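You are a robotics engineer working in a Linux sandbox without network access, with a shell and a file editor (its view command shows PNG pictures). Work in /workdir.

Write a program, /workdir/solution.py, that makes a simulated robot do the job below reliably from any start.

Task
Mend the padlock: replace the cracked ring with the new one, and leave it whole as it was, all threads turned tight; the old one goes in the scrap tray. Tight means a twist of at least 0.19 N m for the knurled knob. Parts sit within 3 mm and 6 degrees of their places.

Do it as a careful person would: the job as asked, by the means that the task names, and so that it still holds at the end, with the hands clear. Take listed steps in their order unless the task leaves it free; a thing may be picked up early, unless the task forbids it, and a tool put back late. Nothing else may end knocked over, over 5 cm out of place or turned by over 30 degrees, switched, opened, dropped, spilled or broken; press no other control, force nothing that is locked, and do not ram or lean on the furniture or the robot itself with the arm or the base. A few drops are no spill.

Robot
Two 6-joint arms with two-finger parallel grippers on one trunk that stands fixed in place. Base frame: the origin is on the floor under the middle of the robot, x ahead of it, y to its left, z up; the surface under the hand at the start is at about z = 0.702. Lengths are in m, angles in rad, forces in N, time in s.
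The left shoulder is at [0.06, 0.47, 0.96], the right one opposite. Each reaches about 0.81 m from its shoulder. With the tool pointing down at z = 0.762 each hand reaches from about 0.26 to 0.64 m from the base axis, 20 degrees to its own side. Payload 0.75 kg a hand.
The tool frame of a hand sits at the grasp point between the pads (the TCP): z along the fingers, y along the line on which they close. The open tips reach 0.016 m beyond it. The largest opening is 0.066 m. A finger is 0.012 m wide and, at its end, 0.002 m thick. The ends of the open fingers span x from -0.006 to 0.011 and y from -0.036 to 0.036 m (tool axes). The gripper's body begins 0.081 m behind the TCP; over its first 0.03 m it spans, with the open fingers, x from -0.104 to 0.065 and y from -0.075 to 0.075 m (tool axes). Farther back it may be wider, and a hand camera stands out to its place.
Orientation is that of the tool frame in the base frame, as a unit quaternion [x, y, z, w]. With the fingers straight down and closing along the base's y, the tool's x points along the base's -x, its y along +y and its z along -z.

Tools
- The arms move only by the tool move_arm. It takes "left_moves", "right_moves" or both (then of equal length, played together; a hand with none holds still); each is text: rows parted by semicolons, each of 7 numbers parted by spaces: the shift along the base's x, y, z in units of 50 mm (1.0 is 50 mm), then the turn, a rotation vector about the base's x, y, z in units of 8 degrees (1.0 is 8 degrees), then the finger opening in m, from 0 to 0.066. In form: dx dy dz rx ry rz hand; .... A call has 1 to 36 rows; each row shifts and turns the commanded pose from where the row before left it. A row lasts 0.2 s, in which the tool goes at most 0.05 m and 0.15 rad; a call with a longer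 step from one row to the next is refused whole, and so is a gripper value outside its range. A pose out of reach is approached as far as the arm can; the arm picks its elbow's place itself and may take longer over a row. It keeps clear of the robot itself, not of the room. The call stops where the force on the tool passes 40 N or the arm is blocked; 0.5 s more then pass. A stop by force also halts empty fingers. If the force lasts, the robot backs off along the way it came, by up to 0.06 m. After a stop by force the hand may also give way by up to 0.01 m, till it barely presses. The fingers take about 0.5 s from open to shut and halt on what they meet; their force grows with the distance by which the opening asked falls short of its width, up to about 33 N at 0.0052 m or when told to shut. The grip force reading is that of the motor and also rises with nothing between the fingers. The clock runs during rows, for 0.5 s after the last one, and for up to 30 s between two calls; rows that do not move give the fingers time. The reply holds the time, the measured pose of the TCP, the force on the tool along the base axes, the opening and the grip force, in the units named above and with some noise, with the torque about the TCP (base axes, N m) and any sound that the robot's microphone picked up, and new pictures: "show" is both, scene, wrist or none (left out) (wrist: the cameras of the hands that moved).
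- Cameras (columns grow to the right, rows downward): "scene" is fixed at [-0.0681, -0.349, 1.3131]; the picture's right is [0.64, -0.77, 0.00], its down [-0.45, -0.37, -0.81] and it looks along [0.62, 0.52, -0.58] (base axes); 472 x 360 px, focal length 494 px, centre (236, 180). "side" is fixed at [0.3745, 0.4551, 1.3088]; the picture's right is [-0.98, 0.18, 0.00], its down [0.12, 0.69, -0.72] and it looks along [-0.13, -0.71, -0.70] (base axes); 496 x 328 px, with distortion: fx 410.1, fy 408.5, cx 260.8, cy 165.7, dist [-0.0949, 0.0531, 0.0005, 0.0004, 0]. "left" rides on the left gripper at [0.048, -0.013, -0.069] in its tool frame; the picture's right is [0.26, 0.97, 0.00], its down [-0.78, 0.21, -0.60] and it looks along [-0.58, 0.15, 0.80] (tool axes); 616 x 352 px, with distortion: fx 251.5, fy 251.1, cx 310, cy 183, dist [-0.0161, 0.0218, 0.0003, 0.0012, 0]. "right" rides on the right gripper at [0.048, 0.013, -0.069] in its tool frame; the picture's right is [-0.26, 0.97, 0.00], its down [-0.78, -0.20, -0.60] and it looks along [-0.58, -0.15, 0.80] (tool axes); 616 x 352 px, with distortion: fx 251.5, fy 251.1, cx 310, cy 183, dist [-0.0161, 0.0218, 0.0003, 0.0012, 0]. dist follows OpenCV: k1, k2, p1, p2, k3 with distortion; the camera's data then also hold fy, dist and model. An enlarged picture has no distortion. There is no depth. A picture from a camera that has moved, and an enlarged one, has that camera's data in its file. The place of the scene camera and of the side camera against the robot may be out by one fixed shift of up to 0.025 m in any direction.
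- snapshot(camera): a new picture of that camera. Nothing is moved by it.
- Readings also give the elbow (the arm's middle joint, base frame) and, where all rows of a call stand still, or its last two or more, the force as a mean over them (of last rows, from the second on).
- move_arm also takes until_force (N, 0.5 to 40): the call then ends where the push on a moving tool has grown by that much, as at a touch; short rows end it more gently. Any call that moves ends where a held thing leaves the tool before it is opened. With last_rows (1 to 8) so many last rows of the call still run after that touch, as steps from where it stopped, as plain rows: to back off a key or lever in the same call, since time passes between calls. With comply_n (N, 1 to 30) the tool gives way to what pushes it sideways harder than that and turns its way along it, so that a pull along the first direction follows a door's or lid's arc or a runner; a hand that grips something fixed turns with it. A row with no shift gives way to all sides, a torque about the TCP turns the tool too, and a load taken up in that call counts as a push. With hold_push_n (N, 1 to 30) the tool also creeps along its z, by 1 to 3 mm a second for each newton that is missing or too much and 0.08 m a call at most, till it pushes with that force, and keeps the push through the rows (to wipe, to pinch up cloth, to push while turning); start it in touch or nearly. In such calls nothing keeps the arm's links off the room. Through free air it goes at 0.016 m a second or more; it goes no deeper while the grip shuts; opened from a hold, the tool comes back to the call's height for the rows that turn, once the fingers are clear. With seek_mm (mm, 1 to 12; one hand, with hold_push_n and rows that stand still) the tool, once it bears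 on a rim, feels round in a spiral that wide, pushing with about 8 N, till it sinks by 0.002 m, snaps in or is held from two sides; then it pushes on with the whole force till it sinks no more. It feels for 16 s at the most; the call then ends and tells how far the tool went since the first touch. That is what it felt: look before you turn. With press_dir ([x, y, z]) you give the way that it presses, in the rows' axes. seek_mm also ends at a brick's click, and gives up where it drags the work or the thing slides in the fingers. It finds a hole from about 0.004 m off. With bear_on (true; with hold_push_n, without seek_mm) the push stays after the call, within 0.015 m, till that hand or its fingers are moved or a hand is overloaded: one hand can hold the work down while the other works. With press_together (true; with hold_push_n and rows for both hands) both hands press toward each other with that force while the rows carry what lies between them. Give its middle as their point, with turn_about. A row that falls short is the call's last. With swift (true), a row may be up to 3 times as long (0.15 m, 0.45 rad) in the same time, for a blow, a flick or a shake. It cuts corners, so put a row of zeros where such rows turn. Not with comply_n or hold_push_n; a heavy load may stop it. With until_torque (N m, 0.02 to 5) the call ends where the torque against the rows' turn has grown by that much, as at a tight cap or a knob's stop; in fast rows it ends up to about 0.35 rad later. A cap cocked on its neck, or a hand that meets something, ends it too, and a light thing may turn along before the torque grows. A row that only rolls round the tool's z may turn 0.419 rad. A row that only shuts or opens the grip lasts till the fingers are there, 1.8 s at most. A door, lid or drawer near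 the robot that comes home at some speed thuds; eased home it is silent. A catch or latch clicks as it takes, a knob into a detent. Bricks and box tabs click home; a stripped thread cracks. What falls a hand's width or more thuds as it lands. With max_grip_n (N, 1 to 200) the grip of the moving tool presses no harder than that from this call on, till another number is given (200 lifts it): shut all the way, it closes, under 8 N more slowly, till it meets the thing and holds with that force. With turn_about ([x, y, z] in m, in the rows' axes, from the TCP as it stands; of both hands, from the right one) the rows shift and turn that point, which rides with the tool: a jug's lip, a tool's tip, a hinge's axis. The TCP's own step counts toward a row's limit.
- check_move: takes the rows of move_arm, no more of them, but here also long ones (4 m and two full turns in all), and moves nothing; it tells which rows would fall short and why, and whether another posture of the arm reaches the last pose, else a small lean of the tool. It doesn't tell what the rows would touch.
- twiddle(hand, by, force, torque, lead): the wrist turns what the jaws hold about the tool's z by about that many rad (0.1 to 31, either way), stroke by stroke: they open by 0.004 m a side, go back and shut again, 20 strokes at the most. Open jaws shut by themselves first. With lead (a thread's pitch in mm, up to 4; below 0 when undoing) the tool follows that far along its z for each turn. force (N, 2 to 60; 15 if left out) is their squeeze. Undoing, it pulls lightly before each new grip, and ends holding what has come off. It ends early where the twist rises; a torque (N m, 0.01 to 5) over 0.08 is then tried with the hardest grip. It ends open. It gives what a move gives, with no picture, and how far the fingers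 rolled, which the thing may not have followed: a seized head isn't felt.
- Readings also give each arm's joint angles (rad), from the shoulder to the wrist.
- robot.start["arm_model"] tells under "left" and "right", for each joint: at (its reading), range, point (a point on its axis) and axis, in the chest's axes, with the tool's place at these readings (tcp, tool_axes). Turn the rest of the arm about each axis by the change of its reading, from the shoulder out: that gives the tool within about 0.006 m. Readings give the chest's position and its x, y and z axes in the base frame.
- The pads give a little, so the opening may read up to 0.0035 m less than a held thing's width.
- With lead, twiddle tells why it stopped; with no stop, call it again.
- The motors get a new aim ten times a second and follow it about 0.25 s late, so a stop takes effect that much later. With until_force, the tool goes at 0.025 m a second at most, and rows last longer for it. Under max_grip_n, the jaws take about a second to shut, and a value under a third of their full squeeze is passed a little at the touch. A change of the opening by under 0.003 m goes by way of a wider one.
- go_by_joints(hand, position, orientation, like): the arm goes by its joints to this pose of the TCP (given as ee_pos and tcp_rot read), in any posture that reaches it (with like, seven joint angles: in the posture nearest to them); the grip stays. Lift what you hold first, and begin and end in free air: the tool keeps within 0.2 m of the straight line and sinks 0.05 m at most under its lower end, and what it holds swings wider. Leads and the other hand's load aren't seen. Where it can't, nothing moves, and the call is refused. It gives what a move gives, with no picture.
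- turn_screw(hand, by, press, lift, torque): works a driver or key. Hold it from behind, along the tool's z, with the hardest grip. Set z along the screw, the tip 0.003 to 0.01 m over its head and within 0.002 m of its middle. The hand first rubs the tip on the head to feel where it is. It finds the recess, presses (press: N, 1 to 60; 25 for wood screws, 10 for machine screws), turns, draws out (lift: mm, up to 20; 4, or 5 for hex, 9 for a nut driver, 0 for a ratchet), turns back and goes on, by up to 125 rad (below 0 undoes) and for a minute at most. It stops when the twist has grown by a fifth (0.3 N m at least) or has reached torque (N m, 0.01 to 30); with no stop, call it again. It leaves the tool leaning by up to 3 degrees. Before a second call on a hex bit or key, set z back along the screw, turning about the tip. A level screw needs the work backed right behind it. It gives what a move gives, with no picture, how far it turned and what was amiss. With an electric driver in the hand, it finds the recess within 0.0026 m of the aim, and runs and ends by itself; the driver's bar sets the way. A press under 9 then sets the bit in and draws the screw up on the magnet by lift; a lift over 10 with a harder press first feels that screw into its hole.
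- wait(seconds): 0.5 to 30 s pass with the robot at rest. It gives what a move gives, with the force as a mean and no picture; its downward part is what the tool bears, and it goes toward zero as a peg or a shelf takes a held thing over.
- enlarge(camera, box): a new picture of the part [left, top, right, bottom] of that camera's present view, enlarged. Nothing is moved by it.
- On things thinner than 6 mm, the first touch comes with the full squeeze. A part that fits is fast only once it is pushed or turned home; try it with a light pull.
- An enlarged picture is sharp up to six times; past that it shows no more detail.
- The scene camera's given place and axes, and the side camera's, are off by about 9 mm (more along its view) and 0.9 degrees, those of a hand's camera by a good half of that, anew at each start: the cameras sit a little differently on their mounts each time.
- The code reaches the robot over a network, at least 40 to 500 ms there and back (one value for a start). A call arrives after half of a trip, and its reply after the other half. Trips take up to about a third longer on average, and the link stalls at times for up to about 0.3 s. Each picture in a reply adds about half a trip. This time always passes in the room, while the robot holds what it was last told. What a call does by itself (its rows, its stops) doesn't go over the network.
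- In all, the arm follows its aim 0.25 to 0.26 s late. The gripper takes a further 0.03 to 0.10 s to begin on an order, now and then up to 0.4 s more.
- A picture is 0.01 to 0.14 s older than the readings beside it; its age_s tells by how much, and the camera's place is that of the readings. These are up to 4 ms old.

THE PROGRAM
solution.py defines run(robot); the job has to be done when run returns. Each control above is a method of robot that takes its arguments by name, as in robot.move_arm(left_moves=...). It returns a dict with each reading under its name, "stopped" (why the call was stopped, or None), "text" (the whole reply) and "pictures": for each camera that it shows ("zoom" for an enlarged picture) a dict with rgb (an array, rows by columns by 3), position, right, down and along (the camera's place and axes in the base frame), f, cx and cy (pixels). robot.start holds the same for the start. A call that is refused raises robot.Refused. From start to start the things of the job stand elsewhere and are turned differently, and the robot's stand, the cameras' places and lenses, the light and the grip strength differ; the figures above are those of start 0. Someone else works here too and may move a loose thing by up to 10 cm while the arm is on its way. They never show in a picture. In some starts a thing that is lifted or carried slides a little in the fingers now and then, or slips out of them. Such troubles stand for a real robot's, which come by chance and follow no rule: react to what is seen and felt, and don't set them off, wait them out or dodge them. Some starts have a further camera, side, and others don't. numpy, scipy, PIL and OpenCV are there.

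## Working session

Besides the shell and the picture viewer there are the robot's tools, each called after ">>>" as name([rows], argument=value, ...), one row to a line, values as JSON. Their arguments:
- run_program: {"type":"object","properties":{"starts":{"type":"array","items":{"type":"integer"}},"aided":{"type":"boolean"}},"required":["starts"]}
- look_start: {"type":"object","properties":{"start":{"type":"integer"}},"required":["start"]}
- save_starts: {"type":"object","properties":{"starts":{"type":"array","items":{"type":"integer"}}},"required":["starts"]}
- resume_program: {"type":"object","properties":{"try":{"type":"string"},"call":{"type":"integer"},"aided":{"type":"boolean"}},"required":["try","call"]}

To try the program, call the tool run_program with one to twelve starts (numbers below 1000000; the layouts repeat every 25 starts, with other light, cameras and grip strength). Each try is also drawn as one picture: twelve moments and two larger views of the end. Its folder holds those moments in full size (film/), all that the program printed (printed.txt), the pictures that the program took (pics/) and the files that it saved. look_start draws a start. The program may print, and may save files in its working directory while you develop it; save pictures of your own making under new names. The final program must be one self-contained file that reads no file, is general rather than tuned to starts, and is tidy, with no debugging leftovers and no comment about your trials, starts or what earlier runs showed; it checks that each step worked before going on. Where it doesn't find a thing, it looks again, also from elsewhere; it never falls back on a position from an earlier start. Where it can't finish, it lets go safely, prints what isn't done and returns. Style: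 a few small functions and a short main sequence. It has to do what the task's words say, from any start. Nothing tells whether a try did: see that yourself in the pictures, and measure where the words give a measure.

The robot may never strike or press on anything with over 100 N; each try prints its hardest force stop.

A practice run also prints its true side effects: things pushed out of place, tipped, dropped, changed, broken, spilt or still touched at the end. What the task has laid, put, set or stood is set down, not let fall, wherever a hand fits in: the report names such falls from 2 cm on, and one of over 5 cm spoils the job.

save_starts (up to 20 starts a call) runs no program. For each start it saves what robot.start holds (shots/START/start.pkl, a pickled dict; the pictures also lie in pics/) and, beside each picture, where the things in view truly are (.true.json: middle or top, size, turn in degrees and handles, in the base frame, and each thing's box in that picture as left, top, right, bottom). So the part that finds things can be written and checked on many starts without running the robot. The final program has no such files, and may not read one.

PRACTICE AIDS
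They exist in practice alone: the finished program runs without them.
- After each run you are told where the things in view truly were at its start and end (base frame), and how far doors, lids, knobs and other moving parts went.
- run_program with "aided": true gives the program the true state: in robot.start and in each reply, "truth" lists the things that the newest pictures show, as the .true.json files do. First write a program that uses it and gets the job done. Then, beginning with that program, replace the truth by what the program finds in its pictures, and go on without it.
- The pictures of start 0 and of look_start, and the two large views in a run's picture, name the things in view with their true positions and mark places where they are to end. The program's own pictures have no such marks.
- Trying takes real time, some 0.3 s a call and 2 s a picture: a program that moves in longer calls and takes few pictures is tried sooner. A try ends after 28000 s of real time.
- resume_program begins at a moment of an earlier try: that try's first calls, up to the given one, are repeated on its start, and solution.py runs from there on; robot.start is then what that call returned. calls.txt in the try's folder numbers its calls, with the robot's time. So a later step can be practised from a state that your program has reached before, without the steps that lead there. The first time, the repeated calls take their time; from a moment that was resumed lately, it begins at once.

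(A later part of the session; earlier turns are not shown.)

```bash
cd /workdir && ls dev && wc -l dev/p[0-9]_*.py && cat dev/p3_arm.py
```

```text
T4.pkl
T4b.pkl
ba.py
bands
bands.py
bands2.py
bands3.py
bands4.py
bands5.py
bands6.py
bmove.py
body.py
c1.py
c2.py
c3.py
cal6.pkl
calls.py
devhead.py
devtail.py
drift.py
ed.py
ev1.py
ev2.py
ev3.py
ev4.py
ev5.py
ev6.py
exp2.py
exp3.py
exp4.py
exp5.py
exp_base.py
grab.py
jlog.py
keep.py
loc
log.py
lows.py
mkseeks.py
mock.py
mock3.py
moves.py
off.py
old_core.py
ov.py
p1_shapes.py
p2_vision.py
p3_arm.py
p4_bench.py
p5_job.py
pulls.py
resume.txt
rp.py
seeks
show.py
sk.py
sk2.py
slips.py
state.py
tr1.py
tr2.py
tr3.py
tr4.py
trays.pkl
tw.py
util.py
v10
v18
v19
v22
v25
v27
v7
x1.py
x2.py
x3.py
x4.py
x5.py
x6.py
  158 dev/p1_shapes.py
  232 dev/p2_vision.py
  279 dev/p3_arm.py
  304 dev/p4_bench.py
  413 dev/p5_job.py
 1386 total
# ---------------------------------------------------------------- the arm

DOWN = pose(turn=[0, np.pi, 0])
JOINTS = [0, 1, 3, 4, 5, 6]
FRICTION = np.array([4, 13, 6, 2, 2, 7]) * 0.001        # how far each joint trails its aim, rad
DROOP = np.array([0, -21, -10, 0, 0, 0]) * 0.001        # about how far it sags under the arm's weight
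GIVE = np.array([0, -4, -1.8, 0, 0, 0]) * 0.001         # and under each newton in the hand
JITTER = np.array([0, .6, -1.3, 0, 1, 0])               # how the joints stray together from one move to the next
REACH = 0.6032                                          # shoulder to wrist
FIRST_DOUBT = spread(*[.008] * 3, *[.05] * 3, .02, .02, .01, .003, .003, .1, *[.006] * 3, *[.01] * 3)
HAND = 0.2                                              # wrist to TCP


def hand(tips, yaw=0.0, tilt=0.0):
    """Pose of a tool that points down with its fingertips at a place and its camera looking along yaw."""
    return pose(tips, [0, 0, yaw]) @ pose(turn=[0, -tilt, 0]) @ DOWN @ pose([-3 * MM, 0, -16 * MM])


def fingers(opening, shapes=FINGERS + KNUCKLES):
    return [(shape, pose([0, opening / 2 * (-1) ** k, 0])) for k, shape in enumerate(shapes)]


class Arm:
    """One arm. From its own pictures it learns 18 errors: of its joints, of the board's pose, of its camera's mount."""

    def __init__(self, robot, name):
        self.robot, self.name = robot, name
        model, chest = robot.start['arm_model'][name], np.array(robot.start['chest position'])
        self.zero, self.limits = np.array(model['at'])[JOINTS], np.array(model['range'])[JOINTS].T
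        self.pivots = np.array(model['point'])[JOINTS] + chest
        self.axes = np.array([np.array(model['axis'][j]) / norm(model['axis'][j]) for j in JOINTS])
        self.home = pose(model['tcp'] + chest, Rotation.from_matrix(np.transpose(model['tool_axes'])).as_rotvec())
        self.leftward = np.r_[0, 0, 0, 0, 0, -np.sign(self.axes[5] @ self.home[:3, 2])]
        self.lens = Picture(robot.start['pictures'][name])
        self.take(robot.start)
        self.rough_mount = inv(self.forward(self.read)[0]) @ self.lens.pose
        self.aim, self.grip, self.burden, self.droop = None, OPEN, 0, DROOP
        self.assume(np.eye(4))

    def assume(self, board):
        """Start learning afresh from a rough pose of the board in the base frame."""
        self.rough_board, self.errors, self.doubt, self.looked = board, np.zeros(18), FIRST_DOUBT, self.read
        self.views, self.viewed = [], []

    @property
    def q(self):
        return self.read + self.errors[:6]

    @property
    def sag(self):
        return self.droop + self.burden * GIVE

    @property
    def board(self):
        """The board's pose in the base frame."""
        return self.rough_board @ pose(self.errors[6:9], self.errors[9:12])

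    @property
    def mount(self):
        return self.rough_mount @ pose(self.errors[12:15], self.errors[15:])

    @property
    def tool(self):
        return self.tool_at(self.q)

    @property
    def shoulder(self):
        return carry(inv(self.board), self.pivots[1])

    def tool_at(self, q):
        return inv(self.board) @ self.forward(q)[0]

    def forward(self, q):
        """Tool pose in the base frame at joint angles q, and the Jacobian there."""
        T, axes, pivots = np.eye(4), [], []
        for axis, pivot, angle in zip(self.axes, self.pivots, q - self.zero):
            axes.append(T[:3, :3] @ axis)
            pivots.append(carry(T, pivot))
            turn = pose(turn=axis * angle)
            turn[:3, 3] = pivot - turn[:3, :3] @ pivot
            T = T @ turn
        T = T @ self.home
        return T, np.hstack([np.cross(axes, T[:3, 3] - pivots), axes]).T

    def stretch(self, tools):
        """Line from the shoulder to the wrist at each tool pose, and how far it goes beyond the arm's reach."""
        wrist = tools[..., :3, 3] - HAND * tools[..., :3, 2] - self.shoulder
        least_bend = np.maximum(0.175 - wrist[..., 2] / REACH, 0.065)
        return wrist, norm(wrist, axis=-1) - REACH * np.cos(least_bend)

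    def inverse(self, T):
        """Joint angles that put the tool at T, leaning it a little at the end of the reach; or None."""
        for _ in range(3):
            wrist, over = self.stretch(T)
            T = moved(T, np.r_[0, 0, 0, np.cross(T[:3, 2], wrist) / REACH * np.clip(over, 0, 5 * MM) / HAND])
        q = np.array([self.zero[0], .5, 1.3, 0, 1.3, 0])
        for _ in range(30):
            now, jacobian = self.forward(q)
            miss = gap(now, self.board @ T)
            if abs(miss).max() < 2e-5:
                return q if (q == np.clip(q, *self.limits * .99)).all() else None
            step = np.linalg.solve(jacobian.T @ jacobian + 1e-6 * np.eye(6), jacobian.T @ miss)
            q = q + step * min(1, 0.5 / abs(step[:5]).max())
            q[2], q[5] = max(q[2], 0.25), (q[5] + np.pi) % (2 * np.pi) - np.pi
        return None

    def reach(self, T):
        q = self.inverse(T)
        if q is None:
            raise Trouble('a pose is out of reach')
        return q

    def effort(self, tools):
        """How awkward each of the tool poses is; infinite where it is out of reach."""
        (wrist, over), tilt = self.stretch(tools), np.pi - lean(tools)
        roll = np.arctan2((tools[..., :3, 1] * wrist).sum(axis=-1), -(tools[..., :3, 0] * wrist).sum(axis=-1))
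        return np.where((over < 0) & (tilt < 50 * DEG) & (abs(roll) < 2.75),
                        tilt + 0.01 * roll ** 2 + 0.6 * ramp(over, -0.033, 0) + 0.3 * ramp(over, -0.006, 0), np.inf)

    def take(self, reply):
        """Take in the readings of a reply; the tool's place refines the joint angles, which come rounded."""
        self.stopped = reply['stopped'] or 'would meet' in reply['text'] and 'the arm would meet the robot'
        self.opening = reply[self.name + '_opening']
        q = np.array(reply[self.name + '_joint angles'])[JOINTS]
        T, jacobian = self.forward(q)
        self.pull, self.twist = -reply[self.name + '_force'][2], -T[:3, 2] @ reply[self.name + '_wrist_torque']
        miss = reply[self.name + '_ee_pos'] - T[:3, 3]
        self.read = q + jacobian[:3].T @ np.linalg.solve(jacobian[:3] @ jacobian[:3].T + 0.005 * np.eye(3), miss)

    def jump(self, q):
        """Go to joint angles through free air by an absolute command, after which the joints' aim is known."""
        self.aim = q - self.errors[:6] + self.sag
        T = self.forward(self.aim)[0]
        self.take(self.robot.go_by_joints(hand=self.name, position=T[:3, 3].tolist(),
                                          orientation=Rotation.from_matrix(T[:3, :3]).as_quat().tolist(),
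                                          like=np.insert(self.aim, 2, 0).tolist()))

    def row(self, a, b):
        """The step from one joint aim to another in the units of move_arm."""
        return gap(self.forward(a)[0], self.forward(b)[0]) / ([.05] * 3 + [8 * DEG] * 3)

    def stages(self, a, b):
        """Joint aims that lead from a to b in steps short enough for a row."""
        row, rolls = self.row(a, b), abs(b - a)[:5].max() < 1e-9
        return np.linspace(a, b, int(max(norm(row[:3]) / 0.7, norm(row[3:]) / (2.99 if rolls else 1))) + 2)[1:]

    def send(self, aims, **options):
        """Command a series of joint aims."""
        aims = [q for a, b in zip([self.aim, *aims], aims) for q in self.stages(a, b)]
        for first in range(0, len(aims), 36):
            chunk = [self.aim] + aims[first:first + 36]
            text = '; '.join(' '.join('%.5f' % v for v in (*self.row(a, b), self.grip)) for a, b in zip(chunk, chunk[1:]))
            self.take(self.robot.move_arm(**{self.name + '_moves': text}, **options))
            self.aim = self.read + self.sag if self.stopped else chunk[-1]
            if self.stopped and 'torque grew' in self.stopped:
                return
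            if self.stopped:
                raise Trouble(self.stopped)

    def follow(self, path, free=True):
        """Go along a series of joint angles, leading each joint by its sag and friction. Free moves teach the sag."""
        steps = np.diff([self.q, *path], axis=0)
        leads = np.sign(steps) * FRICTION * (abs(steps) * len(path) > 0.002)
        self.send(path + leads - self.errors[:6] + self.sag)
        if free and norm(gap(self.tool, self.tool_at(path[-1])) * [1, 1, 1, .1, .1, .1]) > 0.025:
            raise Trouble('the %s arm is held up' % self.name)
        if free:
            lag = self.aim - self.read - self.sag
            lag -= np.clip(lag - (lag - leads[-1])[4] * JITTER, -FRICTION, FRICTION)
            self.droop = np.clip(self.droop + lag / 4, DROOP - 0.012, DROOP + 0.012)
        NOTE('follow', miss=gap(self.tool, self.tool_at(path[-1])), err=path[-1] - self.q, sag=self.sag)  #dev

    def glide(self, T, speed=0.05, free=True):
        """Take the tool straight to T."""
        start = self.tool
        way = gap(start, T)
        count = int(max(norm(way[:3]) / (0.2 * speed), norm(way[3:]) / 0.1)) + 2
        self.follow([self.reach(moved(start, way * (k + 1) / count)) for k in range(count)], free)

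    def small_step(self, miss):
        """Joint step that takes out a small miss with shoulder and wrist, leaning the tool, as the other joints stray more.

        The elbow only bends back where the arm is overstretched."""
        jacobian = self.forward(self.q)[1][[0, 1, 2, 5]]
        step = np.r_[0, 0, 0.06 * ramp(self.stretch(self.tool)[1], 0, 3 * MM), 0, 0, 0]
        wanted = np.r_[self.board[:3, :3] @ miss[:3], miss[5]] - jacobian @ step
        step[[1, 3, 4, 5]] = np.linalg.solve(jacobian[:, [1, 3, 4, 5]], wanted)
        return step.clip(-.08, .08)

    def nudge(self, miss, free=True):
        self.follow(self.q + np.outer([0.5, 1], self.small_step(miss)), free)

    def stir(self, T, radius):
        """Press down and feel round over the place of T in a spiral, out and back."""
        miss = gap(self.tool, T) * [1, 1, 0, 0, 0, 1]
        spiral = [radius * np.sin(a / 4) * np.r_[np.cos(a), np.sin(a), 0, 0, 0, 0] for a in np.linspace(0, 4 * np.pi, 17)]
        self.send([self.read + self.sag - 5 * GIVE + self.small_step(miss + offset) for offset in spiral])

    def settle(self, T, within=1.2 * MM, level=2.5 * MM):
        """Take the tool straight to T and go on correcting till it is that near, sideways and in height."""
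        for tries in range(14):
            miss, ease = gap(self.tool, T), 1 + 0.1 * max(tries - 4, 0)
            NOTE('settle', miss=miss)  #dev
            miss[2] *= abs(miss[2]) > level * ease
            if norm(miss[3:5]) > 2 * DEG * ease or norm(miss * [1, 1, .5, 0, 0, .06]) > 6 * MM:
                self.glide(T)
            elif miss[2] or norm(miss * [1, 1, 0, 0, 0, .02]) > within * ease:
                self.nudge(miss)
            else:
                return
        if norm(gap(self.tool, T)[:3]) > 4 * MM:
            raise Trouble('something is in the way of the hand')

    def lower(self, T):
        """Feel down to T in short steps, stopping at what is in the way; gives the height that is left."""
        for height in np.arange(-1.5 * MM, self.tool[2, 3] - T[2, 3] - MM, 4 * MM)[::-1]:
            self.nudge(gap(self.tool, raised(T, height)), free=False)
            NOTE('lower', miss=gap(self.tool, raised(T, height)), pull=self.pull)  #dev
            if self.tool[2, 3] - T[2, 3] > height + 2.5 * MM and self.pull < -2.5:
                break
        NOTE('lowered', miss=gap(self.tool, T))  #dev
        return self.tool[2, 3] - T[2, 3]

    def roll(self, turn, pace=0.41, pressing=False, **options):
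        """Roll the wrist to the left, by pace in each row, with the other joints at ease unless pressing."""
        aim = self.aim if pressing else self.read + self.sag
        self.send(np.linspace(aim, aim + turn * self.leftward, int(abs(turn) / pace) + 2), **options)

        self.grip, self.burden = opening, 0
        self.send([self.aim])

    def picture(self, at=None, zoom=1.0):
        """A picture from the hand, enlarged round the point at."""
        size = self.lens.size
        self.lens.pose = self.tool @ self.mount
        middle = size / 2 if at is None else self.lens.project(at)
        corner = np.clip(middle - size / zoom / 2, 0, size - size / zoom)
        box = [int(v) for v in np.r_[corner, corner + size / zoom]]
        pic = Picture(self.robot.enlarge(camera=self.name, box=box)['pictures']['zoom'])
        pic.read, pic.opening = self.read, self.opening
        return self.posed(pic)

    def posed(self, pic, bodies=()):
        """The picture with its camera's pose and the fingers in its view as they are now believed to have been."""
        tool = self.tool_at(pic.read + self.errors[:6])
        margin = MM + 1.5 * np.sqrt(self.doubt[12, 12])
        pic.pose, pic.bodies = tool @ self.mount, [(s, tool @ at, margin) for s, at in fingers(pic.opening)] + list(bodies)
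        return pic

    def learn(self, pic, pieces, eye, reach, scatter=0.0):
        """Correct the errors by a thing's edges, tried from scattered guesses; eye() is the camera's pose against it."""
        errors, effect = self.errors, []
        pic.pose = eye()
        for self.errors in errors + 1e-5 * np.eye(18):
            effect.append(gap(np.eye(4), pic.pose @ inv(eye())) / 1e-5)
        self.errors, effect = errors, np.transpose(effect)
        doubt = effect @ self.doubt @ effect.T + spread(*[0.1 * MM] * 3, *[0.001] * 3)
        shifts = {0, -scatter, scatter}
        fits = [fit(pic, pieces, np.eye(4), doubt, reach, np.r_[x, y, 0, 0, 0, 0]) for x in shifts for y in shifts]
        step, left, share = max(fits, key=lambda found: found[2])
        NOTE('learn', step=step, share=share)  #dev
        if share > 0.7:
            gain = self.doubt @ effect.T @ inv(doubt)
            self.errors, self.doubt = errors + gain @ step, self.doubt - gain @ (doubt - left) @ gain.T
        return share > 0.7

    def sight_board(self, pic, bodies, reach=8, scatter=0.0):
        travel = min(abs(pic.read - self.looked).max(), 1)
        self.doubt = self.doubt + spread(.002, .003, .003, .004, .004, .004, *[0] * 12) * (0.1 + travel)
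        self.looked = pic.read
        return self.learn(self.posed(pic, bodies), [(BOARD if reach > 10 else BOARD_TOP, np.eye(4))],
                          lambda: self.tool_at(pic.read + self.errors[:6]) @ self.mount, reach, scatter)

    def sight_fingers(self, pic, reach=4, scatter=0.0):
        pic.bodies = []
        return self.learn(pic, fingers(pic.opening, FINGERS), lambda: self.mount, reach, scatter)
```

```bash
cd /workdir && cat dev/p4_bench.py
```

```text
# ---------------------------------------------------------------- the bench: what lies where

HOVER = 0.038
ABOUT = np.arange(-180, 180, 15) * DEG
FLAT = spread(.005, .005, .0004, .005, .005, .1)
ROLLING = [spun(yaw) @ pitched(tilt * DEG) for tilt, step in ((0, 24), (22, 3), (60, 2), (90, 1), (120, 2), (158, 3), (180, 24))
           for yaw in ABOUT[::step]]
LYING = [spun(yaw) for yaw in ABOUT]
LEANING = [T @ pose(turn=turn) for T in LYING[::2] for turn in ([0, .5, 0], [0, -.5, 0], [0, 1.1, 0], [0, -1.1, 0], [.7, 0, 0], [-.7, 0, 0])]
AGAIN = spread(.002, .002, .002, .04, .04, .04)
ASKEW = spread(.005, .005, .005, .2, .2, .2)
GRIPPED = spread(.003, .001, .003, .02, .1, .03)


class Thing:
    """A loose thing. Its seat is its pose on the padlock; held is its pose in the tool frame while it is gripped."""

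    def __init__(self, name, shape, seat=(0, 0, 0), pinch=(0, 0, 0), turns=np.arange(0, 360, 6) * DEG):
        self.name, self.shape, self.held, self.lost, self.read = name, shape, None, False, False
        self.seat = self.pose = pose(np.array(seat) * MM)
        self.leeway, self.least_credit = 1.5 * MM + shape.size[2] / 13, 0.3 if shape is KNOB else 0.42
        self.attitudes = {TRAY: LYING, PLATE: LYING + LEANING}.get(shape, ROLLING)
        self.grasp = DOWN @ pose(np.array(pinch) * -MM)
        self.grasps = np.array([spun(turn) @ pitched(pitch) @ self.grasp @ pose([0, 0, -4 * MM * abs(np.sin(2 * pitch))])
                                for turn in turns for pitch in np.arange(-180, 180, 5) * DEG])


@functools.lru_cache(8)
def hand_points(opening):
    """Points all over the fingers, the gripper's body, the box on its back, the wrist and the camera, in the tool frame."""
    points = [carry(at, np.linspace(shape.points[:, None], shape.points, 7).reshape(-1, 3)) for shape, at in fingers(opening)]
    blocks = (np.mgrid[-52:66:13, -75:76:15, -111:-80:30], np.mgrid[-106:-60:14, -30:31:15, -141:-80:60],
              np.mgrid[-40:41:80, -40:41:80, -240:-139:50], np.mgrid[36:73:12, -36:37:12, -55:-54])
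    return np.unique(np.vstack(points + [grid.reshape(3, -1).T * MM for grid in blocks]).round(4), axis=0)


class Bench:
    """What is known of the things on the table, kept up to date by looking from the working arm."""

    def __init__(self, robot):
        self.robot, self.arms, self.frame = robot, [Arm(robot, name) for name in ('left', 'right')], np.eye(4)
        self.arm, self.seeks, self.blocked = None, 0, []
        self.knob, self.plate, self.old, self.new, self.tray = self.things = [
            Thing('knob', KNOB, (0, 0, 80), (0.8, 0, 9)), Thing('end plate', PLATE, (19, 0, 65), (3.5, 0, 14), (0, np.pi)),
            Thing('cracked ring', RING, (0, 0, 54), (3.5, 0, 13.5)), Thing('new ring', RING, (0, 0, 54), (3.5, 0, 13)),
            Thing('scrap tray', TRAY)]

    @property
    def load(self):
        return [thing for thing in self.things if thing.held is not None]

    @property
    def free_arms(self):
        return [self.arm] if self.load else self.arms

    def hand_and_load(self, opening):
        """Points all over the hand and what it holds, in the tool frame."""
        loads = [carry(t.held, t.shape.points * [k, k, 1.5]) for t in self.load for k in (.2, .6, 1)]
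        return np.vstack([hand_points(opening)] + loads)

    def bodies(self, *without):
        """Shape, pose and margin of everything on the table but the given things."""
        for thing in self.load:
            thing.pose = self.arm.tool @ thing.held
        loose = [(shape, t.pose, MM * (4 if shape in TRAY_WALLS else 1)) for t in self.things if not t.lost and t not in without
                 for shape in (TRAY_WALLS + [TRAY_FLOOR] if t is self.tray else [t.shape])]
        return loose + [(shape, self.frame, 0.5 * MM) for shape in FRAME if FRAME not in without]

    def clearance(self, tool, points, *without):
        """Room between points on the tool and all but the given things; more is asked for far from the fingertips."""
        placed = carry(tool, points)
        low = placed[:, 2] < max(0.115, placed[:, 2].min() + MM)
        room = distance(placed[low], self.bodies(*without) + GROUND) - 7 * MM * ramp(points[low, 2], .01, -.04)
        return min(room.min(), distance(placed, [(SHELF, np.eye(4)), (TRUNK, inv(self.arms[0].board))]).min())

    def fits(self, arm, tool, thing, gape, room):
        """Whether the hand has that room at a pose, opened by gape more than the thing, and the arm can take it there."""
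        return self.clearance(tool, hand_points(thing.shape.size[1] + gape), thing) > room and arm.inverse(tool) is not None

    def sunk(self, thing, T):
        """The pose T, let down from a little higher onto what is under it."""
        T, bodies, sole = raised(T, 0.02), self.bodies(thing) + GROUND, thing.shape.points @ T[:3, :3].T * [0.8, 0.8, 1]
        for _ in range(20):
            T = raised(T, -max(distance(T[:3, 3] + sole, bodies).min(), 0))
        return T

    def rest(self, thing, T):
        """The pose T, laid flat or on its side, whichever is nearer, on what is under it."""
        axis, tilt = np.cross([0, 0, 1], T[:3, 2]), lean(T)
        return self.sunk(thing, moved(T, np.r_[0, 0, 0, axis / (norm(axis) + 1e-9) * (round(tilt / QUARTER) * QUARTER - tilt)]))

    def solid(self, thing, T):
        """From 1 where a thing at pose T just touches other things to 0 where it floats or reaches into them."""
        room = distance(carry(T, np.vstack([thing.shape.points, thing.shape.core])), self.bodies(thing) + GROUND).min()
        return ramp(room, -6 * MM, -3.5 * MM) * ramp(room, 9 * MM, 5 * MM)

    def travel(self, T):
        """Go to T by the joints, rising as far as the things on the way need."""
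        arm, goal = self.arm, self.arm.reach(T)
        points = self.hand_and_load(max(arm.opening, arm.grip))
        way, up, lifts = np.linspace(arm.q, goal, 25), np.array([0, -.012, 0, 0, .012, 0]), np.zeros(25)
        for k, q in enumerate(way):
            while lifts[k] < 40 and self.clearance(arm.tool_at(q + lifts[k] * up), points, *self.load) < 8 * MM:
                lifts[k] += 1
        lifts = np.max([np.r_[lifts[1:], 0], lifts, np.r_[0, lifts[:-1]]], axis=0)
        lifts = np.minimum(np.maximum.accumulate(lifts), np.maximum.accumulate(lifts[::-1])[::-1])
        way = np.vstack([arm.q, way + lifts[:, None] * up, goal])
        steps = np.array([gap(arm.tool_at(a), arm.tool_at(b)) for a, b in zip(way, way[1:])])
        rows = np.r_[0, np.cumsum(np.maximum(norm(steps[:, :3], axis=1) / .022, norm(steps[:, 3:], axis=1) / .11) + 1e-6)]
        at = np.r_[np.arange(rows[-1] - .75, 0, -1)[::-1], max(rows[-1] - .25, 0), rows[-1]]
        arm.follow(np.transpose([np.interp(at, rows, joint) for joint in way.T]))

    def viewpoint(self, arm, point, away, azimuth):
        """Cost and tool pose of the arm's best view down onto a point from one side, the fingers at least that far away."""
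        tools = np.array([pose(point, [0, 0, yaw]) @ pitched(tilt) @ DOWN @ pose([side * far - .02, 0, -far]) for yaw in ABOUT
                          for tilt in np.arange(-40, 41, 8) * DEG for far in (away, away + .04, away + .08) for side in (0, .4)])
        rays = (tools @ arm.mount)[:, :3, 3] - point
        off = norm(rays / norm(rays, axis=1)[:, None] - (spun(azimuth) @ pitched(28 * DEG))[:3, 2], axis=1)
        cost = np.where(rays[:, 2] > 0.6 * norm(rays, axis=1), 0.5 * arm.effort(tools) + 2 * off + 4 * norm(rays, axis=1), np.inf)
        for k in np.argsort(cost)[:np.isfinite(cost).sum()]:
            sight = distance(np.linspace(point, point + rays[k], 30)[8:], self.bodies(*self.things)).min()
            if sight > 0.015 < self.clearance(tools[k], self.hand_and_load(OPEN), *self.load) and arm.inverse(tools[k]) is not None:
                return cost[k] + (arm is not self.arm), tools[k]
        return np.inf, None

    def face(self, point, away, azimuth):
        """Turn a hand's camera on a point from one side; gives whether that could be done."""
        options = [(*self.viewpoint(arm, point, away, azimuth), arm) for arm in self.free_arms]
        _, tool, arm = min(options, key=lambda option: option[0])
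        if tool is not None:
            self.employ(arm)
            arm.grip = 0 if self.load else OPEN
            self.travel(tool)
        return tool is not None

    def look(self):
        """A whole picture from the hand, with the arm's errors and the pose of the padlock's frame corrected by it."""
        pic = self.arm.picture()
        if self.arm.sight_board(pic, self.bodies()):
            self.arm.posed(pic, self.bodies(FRAME))
            step, _, share = fit(pic, [(s, np.eye(4)) for s in FRAME], self.frame, spread(.001, .001, *[1e-5] * 3, .02), 4)
            if share > 0.6:
                self.frame = self.frame @ pose(step[:3], step[3:])
            NOTE('frame', T=self.frame, share=share)  #dev
        return pic

    def close_up(self, thing, at, fill):
        """A picture in which a thing at a place fills about that much of the height, as far as enlarging helps."""
        pic = self.look()
        zoom = min(fill * norm(pic.pose[:3, 3] - at) * pic.size[1] / pic.f / (0.085 if thing is self.knob else thing.shape.size[0]), 2.5)
        return self.arm.posed(self.arm.picture(at, zoom) if zoom > 1.25 else pic, self.bodies(thing))

    def note(self, thing, T, pics):
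        """Take a thing to be at pose T, where the pictures have shown it."""
        lettered = read_letters(pics, T, thing.read and not thing.lost) if thing is self.new else None
        thing.pose, thing.read, thing.lost = T if lettered is None else lettered, lettered is not None, False

    def inspect(self, thing, doubt=FLAT):
        """Correct the pose of a thing; the farther it seems from where it should be, the clearer it has to show."""
        self.bodies()
        pic = self.close_up(thing, thing.pose[:3, 3], 0.6)
        doubt, axes = (doubt, np.eye(4)) if thing.held is None else (GRIPPED, self.arm.tool)
        fits = [refine(pic, thing.shape, T, doubt, 10, axes) for T in (thing.pose, slide(pic, thing.shape, thing.pose, 7 * MM))]
        scores = [credit(pic, thing.shape, T, 0)[0] - 0.2 * ramp(norm(gap(thing.pose, T)[:3]), 4 * MM, 0.01) for T in fits]
        NOTE('inspect', thing=thing.name, step=gap(thing.pose, fits[np.argmax(scores)]), share=max(scores), T=fits[np.argmax(scores)])  #dev
        if max(scores) < thing.least_credit:
            thing.lost = True
            raise Trouble('the %s is not where it should be' % thing.name)
        self.note(thing, fits[np.argmax(scores)], [pic])
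        if thing.held is not None:
            thing.held = inv(self.arm.tool) @ thing.pose
            NOTE('held', step=gap(inv(thing.grasp), thing.held))  #dev

    def identify(self, thing, pics, at):
        """Credit and pose of the thing near a place, in whatever attitude, as all the pictures together show it best."""
        shape, fits = thing.shape, []
        starts = [self.sunk(thing, pose(at) @ turn) for turn in thing.attitudes] + [self.frame @ thing.seat]
        for pic in pics:
            others = [other for other in pics if other is not pic]
            seeds = [refine(pic, shape, slide(pic, shape, T, 0.028), ASKEW) for T in starts]
            for T in sorted(seeds, key=lambda seed: -credit(pic, shape, seed)[0])[:5]:
                ray = gap(T, pic.pose)[:3] * np.linspace(-0.12, 0.12, 41)[:, None]
                depths = sum(credit(other, shape, T, blur=MM, shifts=ray) for other in others) - norm(ray, axis=1)
                T, score = pose(ray[depths.argmax()]) @ T, 0
                for view in *others, pic:
                    T = refine(view, shape, T, AGAIN, 5)
                    score += credit(view, shape, T)[0] / len(pics)
                fits.append((score * self.solid(thing, T), T))
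        score, T = max(fits, key=lambda found: found[0])
        flat = self.rest(thing, T)
        return score, flat if norm(gap(T, flat) / ([3 * MM] * 3 + [6 * DEG] * 3)) < 1 else T

    def seek(self, thing, at):
        """Look at a place from three sides; gives whether the thing is there."""
        pics = []
        for azimuth in np.arange(3) * 120 * DEG + self.seeks:
            if self.face(at, 0.03 + thing.shape.size[0], azimuth):
                pics.append(self.close_up(thing, at, 0.35))
        self.seeks += 1
        if len(pics) < 2:
            return False
        SEEK(self, thing, pics, at)  #dev
        score, T = self.identify(thing, pics, at)
        NOTE('inspect', thing=thing.name, share=score, T=T)  #dev
        if score > thing.least_credit + 0.1:
            self.note(thing, T, pics)
        return not thing.lost

    def likely(self, thing, pics):
        """The few likeliest poses of a thing on the table."""
        turns = ABOUT / 2 if thing in (self.plate, self.tray) else [0]
        return itertools.islice(match(pics, thing.shape, [0, 0, 4 * MM], (.25, .35), turns), 4)

    def guesses(self, thing):
        """Where to look for a lost thing: under its last place, then where views from high up suggest, then on the padlock."""
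        if thing.pose is not None:
            yield thing.pose
        for arm in self.free_arms:
            self.employ(arm)
            pics, arm.grip = [], 0 if self.load else OPEN
            for tool, earlier in zip(self.lookout(arm), arm.views):
                self.travel(tool)
                pics.append(arm.posed(self.look(), self.bodies()))
                pics[-1].earlier = arm.posed(earlier, arm.viewed)
            SEEK(self, thing, pics, None)  #dev
            yield from self.likely(thing, pics)
            yield raised(self.plate.seat, 0.01)

    def find(self, thing):
        """Search for a thing if it is lost."""
        if thing.lost and thing.held is None:
            if not any(self.seek(thing, self.sunk(thing, guess)[:3, 3]) for guess in self.guesses(thing)):
                raise Trouble('the %s is not to be found' % thing.name)

    def lookout(self, arm):
        """Tool poses high over the board from which an arm's camera sees all round it."""
        side = np.sign(arm.shoulder[1])
        back = arm.shoulder * [1, 1, 0] * max(1 - 0.6 / norm(arm.shoulder[:2]), 0)
        return [hand(back + [x, y * side, z], yaw * DEG * side)
                for x, y, z, yaw in ((-.1, .01, .2, -15), (-.03, .02, .15, 70), (-.03, .06, .15, -100))]

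    def retire(self):
        """Take both hands well clear of the table."""
        if self.arm:
            self.travel(self.lookout(self.arm)[0])
        for arm in self.arms:
            arm.jump(arm.reach(inv(arm.board) @ hand([.33, .42 * np.sign(arm.pivots[0][1]), 1.03])))
        self.arm = None

    def employ(self, arm):
        """Bring this arm over the board, with the other out of the way."""
        if arm is not self.arm:
            self.retire()
            arm.jump(arm.reach(self.lookout(arm)[0]))
            self.arm = arm
        if not arm.views:
            self.calibrate(arm)

    def calibrate(self, arm):
        """Learn an arm's errors from views of its fingers and of the board; the views are kept to show later changes."""
        views, doubt = [], None
        for tool in self.lookout(arm):
            self.travel(tool)
            views.append(arm.picture())
            if doubt is None:
                arm.sight_fingers(views[0], 16, 6 * MM)
                doubt = arm.doubt
                arm.sight_board(views[0], [], 25, 25 * MM)
        for reach in (16, 8):
            self.sketch(views)
            arm.doubt = doubt
            seen = [arm.sight_board(pic, self.bodies(), reach) for pic in views]
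        NOTE('calibrated', seen=seen)  #dev
        if not any(seen):
            raise Trouble('the %s hand does not see the board' % arm.name)
        arm.views, arm.viewed = views, self.bodies()

    def sketch(self, pics):
        """Note the likeliest places of tray and new ring, unless an arm has looked the board over already."""
        for thing in () if any(arm.views for arm in self.arms) else (self.tray, self.new):
            thing.pose = next(self.likely(thing, [self.arm.posed(pic, self.bodies(thing)) for pic in pics]), None)
            thing.lost = thing.pose is None

    def survey(self):
        """Find the board from all cameras, then the tray and the new ring from the nearer hand."""
        if self.arm:
            self.retire()
        pics = [Picture(self.robot.snapshot(camera=name)['pictures'][name])
                for name in ('scene', 'side') if name in self.robot.start['pictures']]
        for arm in self.arms:
            arm.assume(np.eye(4))
            pics.append(arm.picture())
        board = next(match(pics, BOARD, [.45, 0, .712], (.35, .35), np.arange(-90, 90, 6) * DEG), None)
        if board is None:
            self.retire()
            raise Trouble('the board is not to be seen')
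        for arm in self.arms:
            arm.assume(board)
        self.arms.sort(key=lambda arm: norm(arm.shoulder))
        self.employ(self.arms[0])
        for thing in self.tray, self.new:
            thing.lost = True
            self.find(thing)
        return True
```

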